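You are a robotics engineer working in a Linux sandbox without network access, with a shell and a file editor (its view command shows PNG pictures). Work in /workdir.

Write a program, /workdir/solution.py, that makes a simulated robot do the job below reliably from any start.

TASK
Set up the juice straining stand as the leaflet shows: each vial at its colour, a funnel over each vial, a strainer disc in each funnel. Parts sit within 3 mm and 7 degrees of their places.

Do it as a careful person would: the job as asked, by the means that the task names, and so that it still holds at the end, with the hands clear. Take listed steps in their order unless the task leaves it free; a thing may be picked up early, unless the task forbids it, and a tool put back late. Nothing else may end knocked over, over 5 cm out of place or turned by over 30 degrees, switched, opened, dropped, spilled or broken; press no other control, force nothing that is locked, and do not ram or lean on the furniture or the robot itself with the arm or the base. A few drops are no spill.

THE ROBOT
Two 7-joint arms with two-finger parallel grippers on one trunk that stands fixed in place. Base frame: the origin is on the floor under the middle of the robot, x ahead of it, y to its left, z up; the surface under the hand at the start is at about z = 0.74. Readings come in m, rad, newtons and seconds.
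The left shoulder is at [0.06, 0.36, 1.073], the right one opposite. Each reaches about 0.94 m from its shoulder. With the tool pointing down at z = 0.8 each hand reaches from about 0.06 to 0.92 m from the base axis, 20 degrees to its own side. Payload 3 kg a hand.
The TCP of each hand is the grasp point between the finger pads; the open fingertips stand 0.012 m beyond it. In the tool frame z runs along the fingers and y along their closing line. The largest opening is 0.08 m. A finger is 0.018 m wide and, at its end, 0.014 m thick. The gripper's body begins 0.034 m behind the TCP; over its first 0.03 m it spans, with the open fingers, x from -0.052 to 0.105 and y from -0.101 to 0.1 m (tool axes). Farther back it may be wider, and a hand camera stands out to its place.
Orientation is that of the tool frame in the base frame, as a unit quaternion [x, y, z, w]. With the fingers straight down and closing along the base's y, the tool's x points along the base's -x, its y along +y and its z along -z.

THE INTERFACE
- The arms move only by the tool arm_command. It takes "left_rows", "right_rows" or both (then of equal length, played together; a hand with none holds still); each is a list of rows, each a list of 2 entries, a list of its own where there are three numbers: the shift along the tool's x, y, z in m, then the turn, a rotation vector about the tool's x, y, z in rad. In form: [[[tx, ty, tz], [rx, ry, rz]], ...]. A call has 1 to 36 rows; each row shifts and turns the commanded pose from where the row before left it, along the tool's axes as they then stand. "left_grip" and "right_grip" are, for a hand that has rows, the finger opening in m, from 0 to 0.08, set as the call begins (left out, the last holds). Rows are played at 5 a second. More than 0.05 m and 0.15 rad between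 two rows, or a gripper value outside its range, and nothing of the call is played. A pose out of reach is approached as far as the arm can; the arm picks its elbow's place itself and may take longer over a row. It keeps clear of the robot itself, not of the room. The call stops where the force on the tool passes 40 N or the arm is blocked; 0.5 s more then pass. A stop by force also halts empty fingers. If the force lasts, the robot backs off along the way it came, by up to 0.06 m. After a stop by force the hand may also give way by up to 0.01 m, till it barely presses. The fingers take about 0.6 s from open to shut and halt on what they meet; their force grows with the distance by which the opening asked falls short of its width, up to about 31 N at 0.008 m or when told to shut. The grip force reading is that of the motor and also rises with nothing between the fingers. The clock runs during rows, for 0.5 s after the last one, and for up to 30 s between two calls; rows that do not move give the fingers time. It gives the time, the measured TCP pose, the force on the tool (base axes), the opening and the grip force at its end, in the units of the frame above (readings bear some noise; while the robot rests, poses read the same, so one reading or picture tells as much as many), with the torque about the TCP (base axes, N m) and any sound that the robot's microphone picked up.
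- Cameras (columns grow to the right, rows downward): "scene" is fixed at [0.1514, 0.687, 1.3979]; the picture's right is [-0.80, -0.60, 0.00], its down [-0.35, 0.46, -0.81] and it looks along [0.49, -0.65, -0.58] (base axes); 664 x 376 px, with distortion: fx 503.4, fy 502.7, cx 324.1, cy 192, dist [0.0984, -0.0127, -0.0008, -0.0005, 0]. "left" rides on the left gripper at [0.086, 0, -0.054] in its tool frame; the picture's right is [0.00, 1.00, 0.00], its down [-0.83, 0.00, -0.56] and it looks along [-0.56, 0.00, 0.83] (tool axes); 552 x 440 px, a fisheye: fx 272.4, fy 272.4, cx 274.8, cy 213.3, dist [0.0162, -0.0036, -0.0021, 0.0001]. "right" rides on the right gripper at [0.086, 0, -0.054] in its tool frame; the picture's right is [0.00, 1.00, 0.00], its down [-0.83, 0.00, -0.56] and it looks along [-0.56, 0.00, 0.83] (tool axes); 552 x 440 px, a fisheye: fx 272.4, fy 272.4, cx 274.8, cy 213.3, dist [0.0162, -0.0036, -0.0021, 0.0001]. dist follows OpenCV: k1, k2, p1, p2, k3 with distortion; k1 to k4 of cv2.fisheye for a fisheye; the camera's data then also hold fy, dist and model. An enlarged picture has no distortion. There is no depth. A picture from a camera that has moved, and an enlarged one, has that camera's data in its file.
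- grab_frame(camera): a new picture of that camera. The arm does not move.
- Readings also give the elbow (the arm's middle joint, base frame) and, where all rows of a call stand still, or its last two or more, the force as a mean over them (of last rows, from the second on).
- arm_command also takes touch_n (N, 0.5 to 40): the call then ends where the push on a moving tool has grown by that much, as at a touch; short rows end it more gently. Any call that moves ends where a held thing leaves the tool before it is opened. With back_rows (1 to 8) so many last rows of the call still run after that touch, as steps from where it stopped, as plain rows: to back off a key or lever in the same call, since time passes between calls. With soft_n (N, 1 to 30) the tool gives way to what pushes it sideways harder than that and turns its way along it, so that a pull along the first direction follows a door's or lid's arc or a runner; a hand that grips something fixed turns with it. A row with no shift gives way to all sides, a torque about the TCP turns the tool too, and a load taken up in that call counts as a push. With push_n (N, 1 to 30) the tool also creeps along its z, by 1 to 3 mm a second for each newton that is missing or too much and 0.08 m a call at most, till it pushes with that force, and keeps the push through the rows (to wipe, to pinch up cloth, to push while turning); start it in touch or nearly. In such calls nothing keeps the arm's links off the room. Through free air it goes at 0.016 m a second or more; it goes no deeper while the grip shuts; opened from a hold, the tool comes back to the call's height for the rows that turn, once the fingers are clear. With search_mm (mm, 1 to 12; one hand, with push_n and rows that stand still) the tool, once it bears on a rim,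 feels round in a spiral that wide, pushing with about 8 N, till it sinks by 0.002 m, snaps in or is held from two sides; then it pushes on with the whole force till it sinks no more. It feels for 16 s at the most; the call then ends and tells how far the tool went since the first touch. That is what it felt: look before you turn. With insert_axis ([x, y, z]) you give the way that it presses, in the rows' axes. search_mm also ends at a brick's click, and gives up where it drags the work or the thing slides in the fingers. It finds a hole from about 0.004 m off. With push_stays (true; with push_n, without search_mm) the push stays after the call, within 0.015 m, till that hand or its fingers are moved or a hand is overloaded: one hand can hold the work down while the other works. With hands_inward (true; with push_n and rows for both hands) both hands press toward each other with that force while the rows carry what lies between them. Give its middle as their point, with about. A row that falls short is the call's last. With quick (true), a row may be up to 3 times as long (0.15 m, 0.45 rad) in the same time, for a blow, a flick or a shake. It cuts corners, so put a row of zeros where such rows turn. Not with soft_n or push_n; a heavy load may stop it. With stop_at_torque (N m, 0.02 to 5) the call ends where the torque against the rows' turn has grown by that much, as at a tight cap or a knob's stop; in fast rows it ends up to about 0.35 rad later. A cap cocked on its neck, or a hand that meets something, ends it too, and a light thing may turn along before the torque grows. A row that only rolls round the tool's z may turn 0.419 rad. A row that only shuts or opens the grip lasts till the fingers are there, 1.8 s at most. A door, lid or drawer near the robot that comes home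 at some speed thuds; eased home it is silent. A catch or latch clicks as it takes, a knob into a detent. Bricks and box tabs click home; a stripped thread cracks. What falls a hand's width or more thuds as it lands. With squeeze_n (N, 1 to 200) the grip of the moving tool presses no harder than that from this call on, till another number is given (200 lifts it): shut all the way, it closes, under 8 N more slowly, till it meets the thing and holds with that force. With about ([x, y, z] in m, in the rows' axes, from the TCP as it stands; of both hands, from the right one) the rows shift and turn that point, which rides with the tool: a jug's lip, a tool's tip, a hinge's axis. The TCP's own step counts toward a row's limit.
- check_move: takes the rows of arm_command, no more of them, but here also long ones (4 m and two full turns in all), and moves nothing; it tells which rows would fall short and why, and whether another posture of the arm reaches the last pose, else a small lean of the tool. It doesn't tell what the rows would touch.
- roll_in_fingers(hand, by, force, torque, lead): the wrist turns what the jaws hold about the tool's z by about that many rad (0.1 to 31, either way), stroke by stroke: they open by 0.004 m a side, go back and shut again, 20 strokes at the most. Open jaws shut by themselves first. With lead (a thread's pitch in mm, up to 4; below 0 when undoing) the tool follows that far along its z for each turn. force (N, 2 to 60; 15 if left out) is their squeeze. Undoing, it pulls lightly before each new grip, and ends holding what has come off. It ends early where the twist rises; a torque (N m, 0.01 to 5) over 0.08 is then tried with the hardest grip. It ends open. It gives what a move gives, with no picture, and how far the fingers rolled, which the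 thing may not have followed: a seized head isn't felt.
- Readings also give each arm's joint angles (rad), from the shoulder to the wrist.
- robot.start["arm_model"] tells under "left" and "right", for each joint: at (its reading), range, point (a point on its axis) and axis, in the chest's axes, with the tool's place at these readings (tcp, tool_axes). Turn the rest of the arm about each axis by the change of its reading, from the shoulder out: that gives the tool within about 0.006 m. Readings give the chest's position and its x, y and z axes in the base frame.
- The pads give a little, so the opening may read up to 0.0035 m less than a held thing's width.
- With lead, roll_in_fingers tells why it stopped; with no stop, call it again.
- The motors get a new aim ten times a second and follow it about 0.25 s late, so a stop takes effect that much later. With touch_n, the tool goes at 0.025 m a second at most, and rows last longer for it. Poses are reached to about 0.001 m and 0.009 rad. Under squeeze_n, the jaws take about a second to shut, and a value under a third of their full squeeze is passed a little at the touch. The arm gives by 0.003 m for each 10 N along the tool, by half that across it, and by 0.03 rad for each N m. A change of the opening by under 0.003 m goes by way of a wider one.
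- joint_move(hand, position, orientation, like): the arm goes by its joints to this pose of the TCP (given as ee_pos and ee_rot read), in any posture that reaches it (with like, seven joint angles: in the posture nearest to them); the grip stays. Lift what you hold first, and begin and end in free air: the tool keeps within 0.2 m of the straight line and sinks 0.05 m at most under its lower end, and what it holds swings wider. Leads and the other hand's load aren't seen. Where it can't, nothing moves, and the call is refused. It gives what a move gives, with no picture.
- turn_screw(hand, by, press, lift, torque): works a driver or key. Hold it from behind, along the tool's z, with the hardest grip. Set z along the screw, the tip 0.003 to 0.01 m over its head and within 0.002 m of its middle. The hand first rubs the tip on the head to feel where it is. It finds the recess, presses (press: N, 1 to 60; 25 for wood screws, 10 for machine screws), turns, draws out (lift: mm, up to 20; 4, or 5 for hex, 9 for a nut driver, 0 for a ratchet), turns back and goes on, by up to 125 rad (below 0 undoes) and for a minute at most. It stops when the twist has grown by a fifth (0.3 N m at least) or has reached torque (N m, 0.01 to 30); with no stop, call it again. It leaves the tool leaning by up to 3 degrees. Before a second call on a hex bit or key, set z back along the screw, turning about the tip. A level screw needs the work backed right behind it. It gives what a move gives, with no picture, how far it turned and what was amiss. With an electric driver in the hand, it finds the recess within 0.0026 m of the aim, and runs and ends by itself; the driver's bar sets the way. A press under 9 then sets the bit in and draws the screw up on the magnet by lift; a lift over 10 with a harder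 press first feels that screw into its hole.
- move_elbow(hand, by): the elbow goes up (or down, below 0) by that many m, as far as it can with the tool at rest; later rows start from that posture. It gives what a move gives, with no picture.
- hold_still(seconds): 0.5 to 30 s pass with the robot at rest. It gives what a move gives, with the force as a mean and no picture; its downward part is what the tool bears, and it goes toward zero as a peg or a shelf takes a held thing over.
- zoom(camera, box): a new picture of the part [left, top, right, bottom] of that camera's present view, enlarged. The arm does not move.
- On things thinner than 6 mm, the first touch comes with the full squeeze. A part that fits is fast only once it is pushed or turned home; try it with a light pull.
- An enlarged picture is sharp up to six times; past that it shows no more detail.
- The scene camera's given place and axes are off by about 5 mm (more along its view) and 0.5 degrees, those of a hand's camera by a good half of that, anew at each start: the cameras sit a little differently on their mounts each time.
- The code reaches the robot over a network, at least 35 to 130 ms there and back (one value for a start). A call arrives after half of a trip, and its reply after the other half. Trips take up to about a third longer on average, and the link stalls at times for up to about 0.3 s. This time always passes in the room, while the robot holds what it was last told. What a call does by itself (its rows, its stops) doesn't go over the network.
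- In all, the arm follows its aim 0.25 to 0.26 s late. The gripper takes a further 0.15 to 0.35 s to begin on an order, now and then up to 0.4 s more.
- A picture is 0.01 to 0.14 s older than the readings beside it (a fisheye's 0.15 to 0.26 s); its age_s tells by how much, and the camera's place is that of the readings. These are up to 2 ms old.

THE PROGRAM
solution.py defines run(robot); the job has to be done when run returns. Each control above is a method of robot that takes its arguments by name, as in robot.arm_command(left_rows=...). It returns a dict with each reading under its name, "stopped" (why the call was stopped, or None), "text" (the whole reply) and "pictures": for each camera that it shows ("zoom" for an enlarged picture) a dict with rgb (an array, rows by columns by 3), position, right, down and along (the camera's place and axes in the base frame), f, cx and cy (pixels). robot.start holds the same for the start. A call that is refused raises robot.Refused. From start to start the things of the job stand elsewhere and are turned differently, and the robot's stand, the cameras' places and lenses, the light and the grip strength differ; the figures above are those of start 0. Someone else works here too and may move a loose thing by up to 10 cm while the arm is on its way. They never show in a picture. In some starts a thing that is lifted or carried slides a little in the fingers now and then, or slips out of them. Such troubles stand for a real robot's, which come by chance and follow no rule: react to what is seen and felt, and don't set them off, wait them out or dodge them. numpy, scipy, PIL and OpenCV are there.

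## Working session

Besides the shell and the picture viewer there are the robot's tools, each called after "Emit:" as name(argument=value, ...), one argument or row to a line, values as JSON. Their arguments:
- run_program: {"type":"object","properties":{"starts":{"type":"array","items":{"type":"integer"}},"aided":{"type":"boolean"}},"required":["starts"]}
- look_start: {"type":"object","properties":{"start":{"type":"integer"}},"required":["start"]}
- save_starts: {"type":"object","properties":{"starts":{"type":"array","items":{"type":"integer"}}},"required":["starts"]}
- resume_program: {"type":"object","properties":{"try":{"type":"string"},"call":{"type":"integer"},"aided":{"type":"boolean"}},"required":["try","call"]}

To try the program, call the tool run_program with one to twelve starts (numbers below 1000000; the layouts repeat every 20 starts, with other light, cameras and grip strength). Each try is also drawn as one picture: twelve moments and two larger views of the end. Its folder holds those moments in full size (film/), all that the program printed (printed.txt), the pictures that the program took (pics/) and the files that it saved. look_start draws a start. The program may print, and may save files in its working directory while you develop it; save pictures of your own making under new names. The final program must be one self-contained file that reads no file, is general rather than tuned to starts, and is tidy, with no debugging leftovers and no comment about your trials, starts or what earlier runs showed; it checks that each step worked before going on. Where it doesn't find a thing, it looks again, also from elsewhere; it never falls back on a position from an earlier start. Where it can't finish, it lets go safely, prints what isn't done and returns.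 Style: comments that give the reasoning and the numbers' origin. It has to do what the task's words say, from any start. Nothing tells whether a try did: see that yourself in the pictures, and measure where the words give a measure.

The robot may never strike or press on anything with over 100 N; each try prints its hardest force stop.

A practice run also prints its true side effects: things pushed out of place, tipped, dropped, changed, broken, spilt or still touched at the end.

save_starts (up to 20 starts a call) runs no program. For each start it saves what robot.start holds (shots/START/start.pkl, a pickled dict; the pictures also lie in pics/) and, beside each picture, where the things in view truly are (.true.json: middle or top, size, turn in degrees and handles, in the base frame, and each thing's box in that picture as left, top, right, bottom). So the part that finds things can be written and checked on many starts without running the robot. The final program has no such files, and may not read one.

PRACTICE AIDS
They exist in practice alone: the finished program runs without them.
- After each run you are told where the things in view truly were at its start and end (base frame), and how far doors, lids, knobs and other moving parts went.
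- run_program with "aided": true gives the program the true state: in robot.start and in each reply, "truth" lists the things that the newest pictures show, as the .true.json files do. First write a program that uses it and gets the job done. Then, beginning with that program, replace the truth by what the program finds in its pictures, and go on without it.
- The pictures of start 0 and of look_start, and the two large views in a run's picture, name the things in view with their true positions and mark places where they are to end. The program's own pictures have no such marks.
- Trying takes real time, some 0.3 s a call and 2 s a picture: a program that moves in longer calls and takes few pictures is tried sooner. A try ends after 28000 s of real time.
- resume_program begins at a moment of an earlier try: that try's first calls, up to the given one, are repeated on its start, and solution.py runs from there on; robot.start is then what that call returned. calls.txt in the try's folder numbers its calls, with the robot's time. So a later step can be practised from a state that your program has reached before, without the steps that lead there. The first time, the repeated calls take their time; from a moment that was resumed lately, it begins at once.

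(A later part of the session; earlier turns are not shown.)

```bash
cd /workdir; cat src/c_motion.py src/d_bench.py
```

```text
# ---------------------------------------------------------------------------------------------
# Arms

class Trouble(Exception):
    """A step did not go as planned. The job takes stock and tries again."""


STILL = [[0.0, 0.0, 0.0], [0.0, 0.0, 0.0]]
OPEN = 0.08


def glide(start, end, step=0.025, long_way=False):
    """Poses a row apart on the straight line to end, with the closing line kept level.

    The turn is a swing about the vertical, either way round, and a tilt in the tool's frame.
    """
    swing = np.angle(complex(*end[:2, 1]) / complex(*start[:2, 1]))
    if long_way:
        swing -= np.copysign(2 * np.pi, swing)
    tilt = Rotation.from_matrix(start[:3, :3].T @ turn(-swing * UP) @ end[:3, :3]).as_rotvec()
    shift = end[:3, 3] - start[:3, 3]
    count = int(max(np.linalg.norm(shift) / step, (abs(swing) + np.linalg.norm(tilt)) / 0.14)) + 1
    return [pose(turn(share * swing * UP) @ start[:3, :3] @ turn(share * tilt),
                 start[:3, 3] + share * shift) for share in np.arange(1, count + 1) / count]


def rows_along(start, path):
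    steps = [np.linalg.inv(a) @ b for a, b in zip([start, *path], path)]
    return [[step[:3, 3].tolist(), Rotation.from_matrix(step[:3, :3]).as_rotvec().tolist()]
            for step in steps]


class Arm:
    """One arm with its hand and camera. Every move is counted from the pose that it last read."""

    LIMB_RADIUS = 0.075
    ELBOW_RADIUS = 0.135  # its housing stands out to the sides

    def __init__(self, robot, name):
        self.robot, self.name = robot, name
        self.side = 1 if name == 'left' else -1
        model, chest = robot.start['arm_model'][name], np.array(robot.start['chest position'])
        self.home, self.limits = np.array(model['at']), np.array(model['range']).T
        self.axes, self.points = unit(np.array(model['axis'])), model['point'] + chest
        self.home_tool = pose(np.transpose(model['tool_axes']), model['tcp'] + chest)
        self.mount = Mount()
        self.read(robot.start)

    def rest(self, wall):
        """A pose high up and to its own side, so that the other arm can pass under it."""
        return pose(DOWNWARD, (0.50, max(0.42 * self.side, wall + 0.16), 1.20))

    def read(self, reply):
        self.tool = pose(Rotation.from_quat(reply[f'{self.name}_ee_rot']).as_matrix(),
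                         reply[f'{self.name}_ee_pos'])
        self.joints = np.array(reply[f'{self.name}_joint angles'])
        self.width = reply[f'{self.name}_gripper_width']

    def is_at(self, target, shift, angle):
        return distance(self.tool, target) < shift and angle_between(self.tool, target) < angle

    def chain(self, joints):
        """The tool's pose, and each joint's point and axis, at these joint angles."""
        frame, points, axes = np.eye(4), [], []
        rotations = turn(self.axes * (joints - self.home)[:, None])
        for rotation, point, axis in zip(rotations, self.points, self.axes):
            frame = frame @ pose(rotation, point - rotation @ point)
            points.append(apply(frame, point))
            axes.append(frame[:3, :3] @ axis)
        return frame @ self.home_tool, np.array(points), np.array(axes)

    def foresee(self, joints, path, margin=0.06):
        """The joint angles at the path's end and the limbs' middles, elbow first, along it.

        Like the robot, it moves the joints as little as it can. The result is None if that
        leads out of reach or brings a joint within the margin of its stop. A joint that is
        there already may stay.
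        """
        low = np.minimum(self.limits[0] + margin, joints - 0.02)
        high = np.maximum(self.limits[1] - margin, joints + 0.02)
        limbs = []
        for target in path:
            for _ in range(8):
                tool, points, axes = self.chain(joints)
                twist = Rotation.from_matrix(target[:3, :3] @ tool[:3, :3].T).as_rotvec()
                error = np.r_[target[:3, 3] - tool[:3, 3], 0.2 * twist]
                if np.linalg.norm(error) < 5e-4:
                    break
                gain = np.vstack([np.cross(axes, tool[:3, 3] - points).T, 0.2 * axes.T])
                joints = joints + gain.T @ np.linalg.solve(gain @ gain.T + 1e-4 * np.eye(6), error)
            else:
                return None
            if np.any(joints < low) or np.any(joints > high):
                return None
            limbs.append([*np.linspace(points[3], points[4], 5), apply(tool, -0.21 * UP)])
        return joints, np.array(limbs)

    def stretch(self, tool):
        """About how far the wrist would be from the shoulder. It is 0.207 m behind the TCP and
        0.088 m to the side, which it turns to the shoulder."""
        x, y, z = into(tool, self.points[0])
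        return np.hypot(np.hypot(x, y) - 0.088, z + 0.207)

    def can_follow(self, path):
        """Asks the robot, which also knows its own body, about at most 36 poses of the path."""
        chosen = np.unique(np.linspace(0, len(path) - 1, 36).round().astype(int))
        rows = rows_along(self.tool, [path[i] for i in chosen])
        try:
            reply = self.robot.check_move(**{f'{self.name}_rows': rows})
        except self.robot.Refused:
            return False
        return 'short' not in reply['text']

    def command(self, rows, grip=None, **options):
        """Plays the rows and returns the reply of the last call, which may be a stopped one."""
        if grip is not None:
            options[f'{self.name}_grip'] = float(grip)
        for first in range(0, len(rows), 36):
            reply = self.robot.arm_command(**{f'{self.name}_rows': rows[first:first + 36]},
                                           **options)
            self.read(reply)
            if reply['stopped']:
                break
        return reply

    def follow(self, path, grip=None):
        """Goes along the path through free air. Two still rows let the lagging arm catch up."""
        reply = self.command(rows_along(self.tool, path) + [STILL] * 2, grip)
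        if reply['stopped'] or not self.is_at(path[-1], 0.012, 0.06):
            raise Trouble(f"the {self.name} hand did not arrive: {reply['stopped']}")

    def settle(self, target):
        """Friction leaves the tool about 1 mm off; a few more nudges bring it within 0.3 mm."""
        for _ in range(3):
            if self.is_at(target, 0.0003, 0.01):
                break
            self.follow(glide(self.tool, target))

    def feel(self, target, step, force):
        """Goes toward the target in rows of this length till the push grows by so many newtons."""
        return self.command(rows_along(self.tool, glide(self.tool, target, step)) + [STILL],
                            touch_n=force)

    def grip(self, opening):
        self.command([STILL], opening)

    def better_posture(self):
        """The usual joint angles for this pose if the elbow has wandered 3 cm from them, or None."""
        for long_way in (False, True):
            foreseen = self.foresee(self.home, glide(self.home_tool, self.tool, 0.05, long_way))
            if foreseen and abs(foreseen[0][6] - self.joints[6]) < 2:  # wound the same way
                elbow, usual = (self.chain(joints)[1][3] for joints in (self.joints, foreseen[0]))
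                return foreseen[0] if np.linalg.norm(elbow - usual) > 0.03 else None
        return None

    def take_posture(self, tool, joints):
        orientation = Rotation.from_matrix(tool[:3, :3]).as_quat()
        self.read(self.robot.joint_move(hand=self.name, position=tool[:3, 3].tolist(),
                                        orientation=orientation.tolist(), like=joints.tolist()))

    def look(self):
        picture = self.robot.grab_frame(camera=self.name)['pictures'][self.name]
        return View(picture, self.mount, self.width)


# ---------------------------------------------------------------------------------------------
# What is where

STEPS = (VIAL, PILLAR, BAR, FUNNEL, DISC)  # the leaflet's order
NEEDED = {BAR: 1, VIAL: 5, DISC: 5, FUNNEL: 5, PILLAR: 2}  # searched for in this order
# An outline on its own thing matches by 0.5 to 0.9, on another thing mostly by under 0.4.
SURE = 0.58  # enough without a closer look
FOUND = 0.46
THERE = 0.36  # enough where the thing is expected, and in a single view


class Seat:
    """A place for a part: its frame, in that of the thing that bears it.

    depth: how far above this place the part first meets what bears it, if it is off centre.
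    """

    def __init__(self, shape, bearer, position, depth, hue=None, rotation=np.eye(3)):
        self.shape, self.bearer, self.depth, self.hue = shape, bearer, depth, hue
        self.local = pose(rotation, position)
        self.cost = 0.0  # of a spare seat: that of the move onward

    @property
    def at(self):
        return self.bearer.at @ self.local

    def holds(self, part):
        """Within 3 mm and 5 degrees. A part in a hole cannot be that far off; one on its rim is."""
        return (part.axis @ self.at[:3, 2] > np.cos(np.radians(5))
                and distance(part.at, self.at) < 0.003)

    def straighten(self, part):
        """The pose in this seat that is the least turn from the part's present one."""
        if self.shape is BAR:
            return min(spins(BAR, self.at), key=lambda at: angle_between(at, part.at))
        return pose(turn(turn_between(part.axis, self.at[:3, 2])) @ part.at[:3, :3], self.at[:3, 3])


def find_base(views, low, high):
    """The base, if the views show it within this box."""
    search = Search(views, [])
    guesses = search.plates(BASE, TABLE + BASE.thickness, low, high, np.arange(-44, 45, 2))
    return next((base for base, score in search.best(guesses, STANDING) if score > 0.42), None)


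class Bench:
    """The things on the table as last seen."""

    def __init__(self):
        self.base = self.rack = self.leaflet = None
        self.origin = None  # where the base first stood, which tells where the table is
        self.parts = []
        self.label_hues = []
        self.at_first = None  # a Search of the first views, in which all parts are accounted for

    @property
    def things(self):
        return [thing for thing in (self.base, self.rack, self.leaflet) if thing] + self.parts

    @property
    def area(self):
        """The box of table top round the base in which loose parts can stand."""
        return self.origin[:2] + (-0.2, -0.58), self.origin[:2] + (0.38, 0.6)

    @property
    def wall(self):
        """The y of the wall to the right. It stands some 0.05 m beyond the end of the table."""
        return self.area[0][1] - 0.055

    def without(self, thing):
        return [other for other in self.things if other is not thing]

    def of(self, shape):
        return [part for part in self.parts if part.shape is shape]

    def lacking(self):
        return [shape for shape, count in NEEDED.items() if len(self.of(shape)) < count]

    def complete(self):
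        return bool(self.rack and self.leaflet and not self.lacking())

    def seats(self, shape):
        """The leaflet's places for this shape, from left to right, as far as their bearers stand."""
        if shape is VIAL:
            return [Seat(VIAL, self.base, (0, y, -HOLE_DEPTH), HOLE_DEPTH, hue)
                    for y, hue in zip(VIAL_HOLES, self.label_hues)]
        if shape is PILLAR:
            return [Seat(PILLAR, self.base, (0, y, -HOLE_DEPTH), HOLE_DEPTH) for y in PILLAR_HOLES]
        if shape is BAR:
            top = SHOULDER - HOLE_DEPTH + BAR.thickness
            return [Seat(BAR, self.base, (0, 0, top), PILLAR.height - SHOULDER)]
        if shape is FUNNEL:
            seats = [Seat(FUNNEL, bar, (0, y, -CUP), CUP)
                     for bar in self.placed(BAR) for y in VIAL_HOLES]
        else:
            seats = [Seat(DISC, funnel, CUP_FLOOR * UP, FUNNEL.height - CUP_FLOOR)
                     for funnel in self.placed(FUNNEL)]
        return sorted(seats, key=lambda seat: -seat.at[1, 3])

    def rack_seats(self):
        return [Seat(FUNNEL, self.rack, hole - CUP * UP, CUP) for hole in RACK_HOLES if self.rack]

    def spare_seats(self, part, lying=False):
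        """Free places where the part can wait, out of the stand's way; near and roomy ones first."""
        shape = part.shape
        if shape is FUNNEL and not lying:  # on the table it would stand on its thin stem
            return self.free(self.rack_seats())
        # From 0.125 m beside the row of holes, the hand's body (0.102 m) clears what stands in them.
        if shape is BAR:
            spots = product((-0.155, -0.14, -0.127, 0.127, 0.14), np.arange(-0.2, 0.21, 0.01), [0])
        else:
            spots = [(x, y, 0) for x in (-0.14, -0.07, 0, 0.07, 0.14)
                     for y in np.arange(-0.48, 0.5, 0.03) if abs(x) > 0.1 or abs(y) > 0.27]
        spots = np.array(list(spots))
        rotations = [turn(heading * np.pi / 6 * UP) @ turn([0, np.radians(lean), 0])
                     for heading in range(12) for lean in shape.leans] if lying else [np.eye(3)]
        seats = [Seat(shape, self.base, position, 0, rotation=rotation)
                 for rotation in rotations
                 for position in spots - (rotation @ shape.middle) * [1, 1, 0]
                 - (BASE.thickness + (shape.cloud @ rotation[2]).min()) * UP]
        points = np.array([apply(seat.at, shape.cloud if shape is BAR else shape.corners)
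                           for seat in seats])
        gaps = np.min([other.distance(points).min(1) for other in self.without(part)], 0)
        costs = [distance(seat.at, part.at) for seat in seats] - 4 * np.minimum(gaps, 0.05 + 0.05 * lying)
        varied, apart = [], 0.11 if lying else 0.045
        for seat in (seats[i] for i in np.argsort(costs) if gaps[i] > 0.008):
            if all(distance(seat.local, other.local) + 0.13 * angle_between(seat.local, other.local)
                   > apart for other in varied):
                varied.append(seat)
                if len(varied) == (48 if lying else 16):
                    break
        return varied

    def as_built_up_to(self, part, others=()):
        """A copy with the part, all parts of earlier steps in their places, and the other others."""
        bench, earlier = copy(self), STEPS[:STEPS.index(part.shape)]
        bench.parts = [part] + [other for other in others if other.shape not in earlier]
        for shape in earlier:
            for seat in bench.seats(shape):
                bench.parts.append(Thing(shape, seat.at))
                bench.parts[-1].bearer = seat.bearer
        return bench

    def tasks(self, parts):
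        """Pairs of one of these parts and a free place of the leaflet for it.

        Funnels and discs go in from left to right, so the right hand has room beside each.
        """
        return [(part, seat) for part in parts for seat in self.free(self.seats(part.shape))[
            :1 if part.shape in (FUNNEL, DISC) else None] if self.suits(part, seat)]

    def label_for(self, hue):
        return max(self.label_hues, key=lambda label: np.cos(label - hue))

    def suits(self, part, seat):
        """A vial belongs at the label that is nearest to it in hue; other parts are all alike."""
        return seat.hue is None or seat.hue == self.label_for(part.hue)

    def placed(self, shape):
        return [part for part in self.of(shape) if part.bearer]

    def loose(self, shape):
        return [part for part in self.of(shape) if not part.bearer]

    def free(self, seats):
        return [seat for seat in seats
                if all(distance(part.at, seat.at) > 0.012 for part in self.of(seat.shape))]

    def note_seat(self, part):
        """Records whether the part is in a place of the leaflet that is right for it."""
        part.bearer = next((seat.bearer for seat in self.seats(part.shape)
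                            if seat.holds(part) and self.suits(part, seat)), None)

    def shift(self, thing, at):
        """Records a new pose for the thing; what it bears goes with it."""
        change = at @ np.linalg.inv(thing.at)
        thing.at = at
        for part in self.parts:
            if part.bearer is thing:
                self.shift(part, change @ part.at)

    def forget(self, part):
        for other in [other for other in self.parts if other.bearer is part]:
            self.forget(other)
        if part in self.parts:
            self.parts.remove(part)

    def refit(self, thing, views, held=(), least=THERE):
        """Measures the thing anew. Returns whether it is there, or None if the views cannot tell."""
        others = self.without(thing) + list(held)
        trial = Thing(thing.shape, thing.at)
        views = best_views(trial, views, others)
        fit(trial, SETTLED if thing.lean < 0.05 else RESTING, views, others)
        score, share = match(trial, views, others)
        if share < 0.15:
            return None
        if score > least:
            self.shift(thing, trial.at)
            return True
        return False if share > 0.4 else None

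    def review(self, views, reach):
        """Checks the parts within reach of a camera. Forgets and returns those that are gone.

        A part in its place was measured better then, before others hid it, so it keeps its pose.
        """
        gone = []
        for part in self.parts:
            near = [view for view in views if np.linalg.norm(part.middle - view.eye) < reach
                    and view.visible_outline(part, self.things)[2] > 0.6]
            before = part.at
            if near and self.refit(part, near) is False:
                gone.append(part)
            if part.bearer:
                self.shift(part, before)
        for part in gone:
            self.forget(part)
        return gone

    def read_labels(self, views):
        chosen = best_views(self.base, views)
        patch = plane_grid((LABEL_X - 0.006, -0.015), (LABEL_X + 0.007, 0.016), 0, 0.003)
        self.label_hues = [
            np.angle(tint(apply(self.base.at, patch.reshape(-1, 3) + (0, y, 0)), chosen, []))
            for y in VIAL_HOLES]

    def plausible(self, part, views):
        """Rules out a guess that is clutter seen from the first, or a vial of no lacking colour."""
        if self.at_first and self.at_first.rate(
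                part, best_views(part, self.at_first.views, self.at_first.known)) > 0.3:
            return False
        if part.shape is not VIAL:
            return True
        colour = tint_of(part, views, self.things)
        hues = [hue for hue in self.label_hues
                if all(self.label_for(vial.hue) != hue for vial in self.of(VIAL))]
        # The palest vial has a saturation of 0.17, and each is within 15 degrees of its label.
        return (abs(colour) > 0.1 and self.label_for(np.angle(colour)) in hues
                and np.cos(self.label_for(np.angle(colour)) - np.angle(colour)) > 0.8)

    def admit(self, part, views):
        """Takes in a part that has been found, if one is lacking and it is no known part."""
        if part.shape in self.lacking() and self.plausible(part, views) and all(
                np.linalg.norm(part.middle - other.middle) > 0.018 for other in self.parts):
            if part.shape is VIAL:
                part.hue = np.angle(tint_of(part, views, self.things))
                tell_ends(part, views, self.things)
            self.parts.append(part)
            self.note_seat(part)

    def find_fixtures(self, views):
        """Searches for the base, the rack and the leaflet, unless they are where they were."""
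        low, high = self.area
        if self.refit(self.base, views) is False and (base := find_base(views, low, high)):
            self.shift(self.base, base.at)
        if not self.rack:  # it is screwed to the table
            search = Search(views, [self.base])
            guesses = search.plates(RACK, TABLE + RACK_TOP, low, high, np.arange(-40, 41, 4))
            self.rack = next((rack for rack, score in search.best(guesses, STANDING)
                              if score > 0.32), None)  # funnels may hide all its holes
        if not self.leaflet or self.refit(self.leaflet, views) is False:
            search, middle = Search(views, [self.base]), self.base.middle[:2]
            guesses = search.leaflets(middle + (0.05, -0.3), middle + (0.36, 0.3))
            self.leaflet = next((leaflet for leaflet, score in search.best(guesses, STANDING)
                                 if score > FOUND), self.leaflet)

    def find_upright(self, views):
        """Takes in the lacking parts that plainly stand in a seat or on the table."""
        for shape in self.lacking():
            for seat in self.free(self.seats(shape) + (self.rack_seats() if shape is FUNNEL else [])):
                part = Thing(shape, seat.at)
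                if self.refit(part, views, least=FOUND):
                    self.admit(part, views)
            if shape in self.lacking():
                search = Search(views, self.things)
                guesses = self.guesses(search, shape, 4 * NEEDED[shape] + 4, True, leans=(0,))
                for part, score in search.best(guesses, STANDING, NEEDED[shape]):
                    if score > SURE:
                        self.admit(part, views)

    def guesses(self, search, shape, count, on_table, box=None, leans=None):
        """Guesses for a part on the table, or else on or against a thing."""
        low, high = box or self.area
        # A funnel may also lie upside down, or at any lean with its stem under something.
        leans = on_table and (leans or (0, *shape.leans, *(30, 45, 74, 180) * (shape is FUNNEL)))
        if shape is BAR:
            return [guess for rise in ([0] if leans else np.arange(0.012, 0.11, 0.012))
                    for guess in search.plates(BAR, TABLE + BAR.thickness + rise, low, high,
                                               np.arange(-90, 90, 2))]
        layers = TABLE + Search.CUBE * np.arange(0.5, 1 if leans else 6)
        centres = np.vstack([plane_grid(low, high, z, Search.CUBE).reshape(-1, 3) for z in layers])
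        if self.leaflet:
            _, along, out = into(self.leaflet.at, centres).T
            centres = centres[(out > 0) | (np.abs(along) > 0.2)]  # nothing gets behind it
        if leans:
            return search.rounds(shape, search.busy(centres)[:250], count, leans)
        gaps = np.min([thing.distance(centres) for thing in self.without(self.leaflet)], 0)
        return search.rounds(shape, search.busy(centres[gaps < 0.04])[:100], count)

    def suspects(self, views, on_table):
        """Where the lacking parts might be, with how well they match there."""
        search = Search(views, self.things)
        guesses = ([guess for guess in self.guesses(search, shape, 30, on_table)
                    if self.plausible(guess, views)] for shape in self.lacking())
        return [suspect for some in guesses for suspect in search.best(some, LOOSE, 4)]

    def identify(self, guess, views):
        """The lacking part that best explains close views of the guess's spot, and its match."""
        search, found = Search(views, self.things), [(guess, 0.0)]
        box = guess.middle[:2] - 0.03, guess.middle[:2] + 0.035
        for shape in self.lacking():
            guesses = (self.guesses(search, shape, 10, True, box)
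                       + self.guesses(search, shape, 10, False, box))
            found += search.best(guesses + [copy(guess)] * (guess.shape is shape), LOOSE)
        return max(found, key=lambda pair: pair[1])
```

```bash
cd /workdir; cat src/e_plan.py
```

```text
# ---------------------------------------------------------------------------------------------
# Planning

FINGER_GAP = 0.006  # between each open finger and the part: twice the arm's and the camera's error
TIGHT, ROOMY = 0.003, 0.012  # the least distance to other things at a grip, and on the way
SAG = 0.008  # more room under a carried part, which may slide down in the fingers
HOVER = ROOMY + SAG + 0.001  # from so far above the rim of its seat a part is aimed
LOOKOUT = TABLE + 0.21  # at this height the hand passes over all parts
LYING = np.radians(12)  # a part that leans less is straightened by the closing pads
TILTS = (0, 10, -10, 20, -20, 30, -30, 38, -38, 45, -45, 52, -52, 60, -60)
STEEPEST = 68  # degrees of tilt; beyond that the wrist comes down to the things on the table


class Room:
    """Tells how far a hand, an arm or a carried part stays from all the rest.

    A plan under way has to survive new measurements, so then it is lenient: it adds 2 mm to
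    every distance and lets the joints come nearer to their stops.
    """

    def __init__(self, bench, things, lenient=False):
        self.bench, self.things = bench, things
        self.slack, self.margin = (0.002, 0.06) if lenient else (0.0, 0.15)
        self.clouds, self.wall = [thing.cloud for thing in things], bench.wall
        self.lows = np.array([cloud.min(0) for cloud in self.clouds]) - ROOMY
        self.highs = np.array([cloud.max(0) for cloud in self.clouds]) + ROOMY

    def gap(self, solid, at, floor=TABLE + 0.001):
        """The distance to the nearest thing, or ROOMY if that is more; 0 if under the floor."""
        corners = apply(at, solid.corners)
        low, high = corners.min(0), corners.max(0)
        if low[2] + self.slack < floor:
            return 0.0
        gap = low[1] - self.wall - 0.008
        for i in np.flatnonzero(((self.lows < high) & (self.highs > low)).all(1)):
            local = into(at, self.clouds[i])
            local = local[(np.abs(local - solid.ball) < solid.extent + ROOMY).all(1)]
            if len(local):
                gap = min(gap, solid.distance(local).min())
                if isinstance(self.things[i].shape, Plate):  # its points lie further apart
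                    gap = min(gap, self.things[i].distance(corners).min())
            if gap < -0.002:
                break
        return min(ROOMY, gap + self.slack)

    def cost(self, hand, tool):
        """Small for a roomy pose with the fingers straight down; endless if it is too tight."""
        tilt = np.degrees(np.arccos(np.clip(-tool[2, 2], -1, 1)))
        gap = self.gap(hand, tool) if tilt < STEEPEST else 0
        return 3 * ((ROOMY - gap) / (ROOMY - TIGHT)) ** 2 + (tilt / 45) ** 2 if gap > TIGHT else np.inf

    def admits(self, arm, joints, path):
        """The joint angles at the end of the path if the arm can follow it freely, else None."""
        foreseen = arm.foresee(joints, path, self.margin)
        if foreseen:
            joints, limbs = foreseen
            gap = min(limbs[..., 1].min() - self.wall - ROOMY, limbs[..., 2].min() - TABLE,
                      *(thing.distance(limbs).min() for thing in self.things))
            elbow_gaps = limbs[:, 0, 1] - self.wall
            if (gap + 4 * self.slack > arm.LIMB_RADIUS
                    and elbow_gaps.min() + 4 * self.slack > min(arm.ELBOW_RADIUS, elbow_gaps[0])):
                return joints
        return None

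    def route(self, arm, joints, start, end, hand, load=None, floor=TABLE + ROOMY):
        """A path that rises, crosses as low as is roomy and sinks, with the joints at its end.

        From or to a pose high up it crosses on a slope, as the reach is shorter up there.
        load: a carried part's shape and its pose in the tool frame.
        """
        solids = [(hand, np.eye(4), 0)] + ([(*load, SAG)] if load else [])
        for long_way in (False, True):
            for rise in (0, 0.015, 0.03, 0.045, 0.06, 0.08, 0.11, 0.15, 0.2):
                height = min(max(start[2, 3], end[2, 3]), LOOKOUT) + rise
                a, b = (shifted(tool, max(0, height - tool[2, 3]) * UP) for tool in (start, end))
                across = [a] + glide(a, b, long_way=long_way)
                if all(self.gap(solid, shifted(tool @ local, -sag * UP), floor) >= ROOMY
                       for tool in across for solid, local, sag in solids):
                    # A repeated pose is a still row, which keeps the arm from cutting the corner.
                    up, down = glide(start, a), [b] + glide(b, end)
                    path = up + across + down
                    least = min(TIGHT, self.gap(hand, start) - 0.001)  # it may start in a tight spot
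                    if (all(self.gap(hand, tool) > least for tool in up)
                            and all(self.gap(hand, tool) > TIGHT for tool in down)):
                        arrived = self.admits(arm, joints, path)
                        if arrived is not None:
                            return path, arrived
                    break
        return None


def swing_between(a, b):
    """The angle between the closing lines of a tool pose and of one or many others."""
    return abs(np.angle((b[..., 0, 1] + 1j * b[..., 1, 1]) / complex(*a[:2, 1])))


class Hold:
    """A way to hold a part: the tool's pose in the part's frame, and the part's width there."""

    def __init__(self, part, local, width):
        self.part, self.local, self.width = part, local, width
        self.opening = min(OPEN, width + 2 * FINGER_GAP)
        self.stuck = False  # whether the part has failed to go to a spare seat as well

    def fits(self):
        """Whether the open hand goes round the part without touching it."""
        return hand_solid(self.opening).distance(into(self.local, self.part.shape.cloud)).min() > TIGHT

    def least_tilt(self, seat):
        """Of the hand with the part in this seat, in degrees."""
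        slant, lean = np.arccos(np.clip([-self.local[2, 2], seat.local[2, 2]], -1, 1))
        return np.degrees(abs(slant - lean))

    def deliveries(self, room, seat):
        """The tool poses with the part in this seat that are not too tight, with their costs."""
        hand = hand_solid(self.opening)
        tools = [at @ self.local for at in spins(self.part.shape, seat.at)]
        return [(cost, tool) for tool in tools if np.isfinite(cost := room.cost(hand, tool))]

    def carry(self, room, arm, joints, start, seat, deliveries):
        """The path from start to a pose above the seat, by the best delivery that works, or None."""
        hand, load = hand_solid(self.width), (self.part.shape, np.linalg.inv(self.local))
        ranked = sorted((cost + 0.2 * swing_between(start, tool) + strain(arm, tool), i)
                        for i, (cost, tool) in enumerate(deliveries))
        for cost, i in ranked[:8]:
            place = deliveries[i][1]
            hover = shifted(place, (seat.depth + HOVER) * UP)
            routed = np.isfinite(cost) and room.route(arm, joints, start, hover, hand, load)
            if routed and room.admits(arm, routed[1], glide(hover, place)) is not None:
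                return routed[0]
        return None


def strain(arm, tool):
    """A cost for working with the arm nearly straight (0.72 m) or nearly folded (0.21 m)."""
    stretch = arm.stretch(tool)
    if not 0.225 < stretch < 0.716:
        return np.inf
    return (max(0, stretch - 0.64, 0.29 - stretch) / 0.05) ** 2


def resemblance(tool, others):
    return sum(distance(tool, other) < 0.02 and angle_between(tool, other) < 0.4 for other in others)


def holds_of(part):
    """Yields a hold's cost, the least that a pick adds to it, the hold and its picks."""
    shape, lean = part.shape, np.degrees(part.lean)
    if isinstance(shape, Plate):
        groups, lifts = [(0, 0, [frame]) for frame in spins(shape, part.at)], (0, 0.004)
    elif np.sin(part.lean) < np.sin(LYING):  # upright or upside down
        groups, lifts = [(0, 180 * round(lean / 180), spins(shape, part.at))], (0,)
    else:  # only a nearly level closing line gets a finger to each side
        lifts = (0, 0.004, 0.008)
        level = turn(np.arctan2(part.axis[1], part.axis[0]) * UP) @ turn([0, part.lean, 0])
        groups = [(abs(roll) / 12, side, [pose(level @ turn(np.radians(spin + roll) * UP),
                                               part.at[:3, 3])])
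                  for spin, side in ((0, lean), (180, -lean)) for roll in (0, 10, -10, 20, -20)]
    for rank, (spot, width) in enumerate(shape.grips):
        hand = hand_solid(Hold(part, None, width).opening)
        for (cost, side, frames), tilt in product(groups, TILTS):
            rotation = tool_turn(90 if isinstance(shape, Plate) else 0, tilt - side)
            local = pose(rotation, spot - PAD_MIDDLE * rotation[:, 2])
            # Near the table the pads go as far above their place as keeps the hand off it.
            least = max(0, TABLE + 0.0015 - apply(frames[0] @ local, hand.corners)[:, 2].min())
            for lift in [least + extra for extra in lifts if least + extra < 0.0085]:
                picks = [shifted(frame @ local, lift * UP) for frame in frames]
                hold = Hold(part, np.linalg.inv(frames[0]) @ picks[0], width)
                yield cost + 0.25 * rank + lift / 0.004, (tilt / 45) ** 2, hold, picks


class Plan:
    """How one arm takes one part to one seat."""

    LOOK = 0.05  # above the pick, the camera has the part and its neighbours in clear view

    def __init__(self, arm, hold, pick, seat, deliveries, cost):
        self.arm, self.hold, self.pick, self.seat = arm, hold, pick, seat
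        self.deliveries, self.cost = deliveries, cost
        self.approach = self.path = self.draw = self.gap = None

    def works(self, room):
        """Works out the paths and tells whether they are all free."""
        arm, part, hand = self.arm, self.hold.part, hand_solid(self.hold.opening)
        above = shifted(self.pick, self.LOOK * UP)
        down = glide(above, self.pick, 0.01)
        self.gap = min(room.gap(hand, tool) for tool in down)
        whole = Room(room.bench, room.things + [part])
        if self.gap <= TIGHT or any(whole.gap(hand, tool) <= TIGHT for tool in down):
            return False
        routed = whole.route(arm, arm.joints, arm.tool, above, hand)
        self.draw = self.way_out(room)
        if not routed or self.draw is None:
            return False
        drawn = shifted(self.pick, self.draw)
        down += glide(self.pick, drawn)
        joints = room.admits(arm, routed[1], down)
        carry = joints is not None and self.hold.carry(room, arm, joints, drawn, self.seat,
                                                       self.deliveries)
        if carry:
            self.approach, self.path = routed[0], routed[0] + down + carry
        return bool(carry)

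    def way_out(self, room):
        """How the part has to be drawn out from under or between things before it can rise."""
        part, hand = self.hold.part, hand_solid(self.hold.width)
        if np.sin(part.lean) < np.sin(LYING):  # it may stand in a hole, so only what is overhead counts
            overhead = np.vstack(room.clouds)
            overhead = overhead[overhead[:, 2] > part.cloud[:, 2].max()]
            covered = any(np.any(part.distance(overhead - rise * UP) < 0)
                          for rise in np.arange(0.01, 0.06, 0.01))
            return None if covered else np.zeros(3)
        near = [thing for thing in room.things if thing.distance(part.cloud).min() < 0.06]

        def gaps(offsets):
            points = np.vstack([part.cloud + offset for offset in offsets])
            return np.array([thing.distance(points).min() for thing in near])

        allowed = np.minimum(gaps([0]), 0.001) - 0.0005  # it may touch what it leans on already
        ways = [turn(np.radians(veer) * UP) @ unit(part.axis * [1, 1, 0])
                for veer in (0, 45, -45, 90, -90, 180)] + [part.axis * np.sign(part.axis[2])]
        for length, way, rise in product((0, 0.006, 0.012, 0.024, 0.036), ways, (0.002, 0.008)):
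            draw = length * way + rise * UP
            if (np.all(gaps(np.linspace(0, 1, 7)[:, None] * draw) > allowed)
                    and np.all(gaps(draw + np.arange(0, 0.05, 0.004)[:, None] * UP) > 0.002)
                    and room.gap(hand, shifted(self.pick, draw)) > TIGHT):
                return draw
        return None


def plans(bench, arms, tasks, failed=(), tries=120, budget=np.inf):
    """Yields workable plans for any of the tasks, which are pairs of part and seat, best first.

    A pick costs more for each of the failed ones that it resembles.
    """
    rooms = {part: Room(bench, bench.without(part)) for part, _ in tasks}
    holds = [(cost + seat.cost + least + (tilt / 45) ** 2, cost + seat.cost, hold, picks, seat)
             for part in rooms for cost, least, hold, picks in holds_of(part)
             for seat in (seat for other, seat in tasks if other is part)
             if (tilt := hold.least_tilt(seat)) < STEEPEST]
    holds = sorted((entry for entry in holds if entry[0] < budget), key=lambda entry: entry[0])
    waiting, known = [], {}
    for i, (_, cost, hold, picks, seat) in enumerate(holds):
        room, hand = rooms[hold.part], hand_solid(hold.opening)
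        if hold not in known:
            known[hold] = [(extra + 2 * resemblance(pick, failed), pick) for pick in picks
                           if np.isfinite(extra := room.cost(hand, pick))]
        picks, key = known[hold] and hold.fits() and known[hold], (seat, hold.local.round(4).tobytes())
        if picks and key not in known:
            known[key] = hold.deliveries(room, seat)
        if picks and known[key]:
            tools = np.array([tool for _, tool in known[key]])
            for arm in arms:
                there = np.array([extra + strain(arm, tool) for extra, tool in known[key]])
                for extra, pick in picks:
                    travel = 0.1 * swing_between(pick, arm.tool) + 0.8 * distance(arm.tool, pick)
                    total = (cost + extra + strain(arm, pick) + travel
                             + min(there + 0.2 * swing_between(pick, tools)))
                    if np.isfinite(total):
                        waiting.append(Plan(arm, hold, pick, seat, known[key], total))
        # A plan is tried once no hold that is still to come can give a better one.
        bound = holds[i + 1][0] if i + 1 < len(holds) else np.inf
        waiting.sort(key=lambda plan: -plan.cost)
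        while waiting and waiting[-1].cost <= bound and tries:
            plan, tries = waiting.pop(), tries - 1
            if plan.works(rooms[plan.hold.part]):
                yield plan
        if not tries:
            return


def can_be_picked(room, arms, part, gap=TIGHT, budget=np.inf):
    """A quick test, which leaves out the ways there and back."""
    return any(min(strain(arm, pick) for arm in arms) < budget
               and room.gap(hand_solid(hold.opening), pick) > gap and hold.fits()
               for cost, _, hold, picks in holds_of(part) if cost < budget for pick in picks)


def stepping_stones(bench, arms, part, lying):
    """The spare seats from which the part can go on: to its place or, if it lies, upright."""
    seats, others = bench.spare_seats(part, lying), [p for p in bench.parts if p is not part]
    for seat in seats:
        ghost = copy(part)
        ghost.at = seat.at
        later = bench.as_built_up_to(ghost, others)
        tasks = later.tasks([ghost])
        for spare in later.spare_seats(ghost)[:3] if lying else ():
            spare.cost = 2.0  # one more move
            tasks.append((ghost, spare))
        onward = next(plans(later, arms, tasks, tries=8, budget=6), None)
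        seat.cost = onward.cost if onward else np.inf
    return [seat for seat in seats if np.isfinite(seat.cost)]


def push_length(room, arms, part, way):
    """How far to push the part this way, and whether the hand then has room to pick it up."""
    (low, high), cloud, free = room.bench.area, part.cloud, 0
    allowed = [min(thing.distance(cloud).min(), 0) - 0.002 for thing in room.things]
    for length in np.arange(0.01, 0.26, 0.01):
        moved = cloud + length * way
        if (np.any(moved[:, :2] < low + 0.03) or np.any(moved[:, :2] > high - 0.03) or any(
                thing.distance(moved).min() < gap for thing, gap in zip(room.things, allowed))):
            break
        free = length
    for length in np.arange(0.01, free - 0.005, 0.02):
        ghost = Thing(part.shape, shifted(part.at, length * way))
        if can_be_picked(room, arms, ghost, 2 * TIGHT, 1.2):
            return min(length + 0.02, free), True
    return min(free, 0.05), False


def push_starts(part, heading, asides):
    """Yields a cost and a pose of the closed hand, 5 mm behind the part and low on it."""
    hand, cloud, (way, across, _) = hand_solid(0), part.cloud, turn(heading * UP).T
    middle = (cloud.min(0) + cloud.max(0)) / 2
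    for veer, tilt, rise, aside in product(range(0, 360, 15), (0, 12, -12, 22, -22, 35, 50),
                                           (0, 0.007, 0.014, 0.021), asides):
        tool = pose(tool_turn(np.degrees(heading) + veer, tilt))
        height = cloud[:, 2].min() + 0.003 + rise - apply(tool, hand.corners)[:, 2].min()
        tool[:3, 3] = *(middle + aside * across - 0.008 * tool[:3, 2])[:2], height
        if height + 0.012 * tool[2, 2] < middle[2] + 0.003:  # or the tips would ride over it
            back = 0.25
            while back > 0 and (gap := hand.distance(into(tool, cloud + back * way)).min()) > 0.005:
                back -= gap - 0.004
            if back > 0:  # a flat side of the fingers pushes straightest
                yield 100 * rise + 3 * np.sin(np.radians(2 * veer)) ** 2, shifted(tool, -back * way)


def pushes(bench, arms, part, failed):
    """Yields ways to push a hemmed-in part with closed fingers: arm, approach, start and end.

    It goes straight only if pushed at its middle, along or across its length; that is tried first.
    """
    room, whole, hand = Room(bench, bench.without(part)), Room(bench, bench.things), hand_solid(0)
    along = np.angle(complex(*part.at[:2, 1 if isinstance(part.shape, Plate) else 2]))
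    for count, asides in ((4, [0]), (12, [-0.01, 0, 0.01])):
        options = []
        for heading in along + np.arange(count) * 2 * np.pi / count:
            way = turn(heading * UP)[:, 0]
            length, frees = push_length(room, arms, part, way)
            for cost, start in push_starts(part, heading, asides) if length > 0.015 else ():
                end = shifted(start, (length + 0.005) * way)
                cost += room.cost(hand, start) + 3 * resemblance(start, failed)
                if np.isfinite(cost):
                    cost += room.cost(hand, end) + 10 * length + (0 if frees else 6)
                    options += [(cost + strain(arm, start) + strain(arm, end)
                                 + distance(arm.tool, start), arm, start, end) for arm in arms]
        for cost, arm, start, end in sorted(options, key=lambda option: option[0])[:150]:
            above = shifted(start, Plan.LOOK * UP)
            down = glide(above, start, 0.01)
            stroke = glide(start, end, 0.01) + glide(end, shifted(end, Plan.LOOK * UP), 0.01)
            if (np.isfinite(cost) and all(whole.gap(hand, tool) > TIGHT for tool in down)
                    and all(room.gap(hand, tool) > TIGHT for tool in stroke)):
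                routed = whole.route(arm, arm.joints, arm.tool, above, hand)
                if routed and room.admits(arm, routed[1], down + stroke) is not None:
                    yield arm, routed[0], start, end
```

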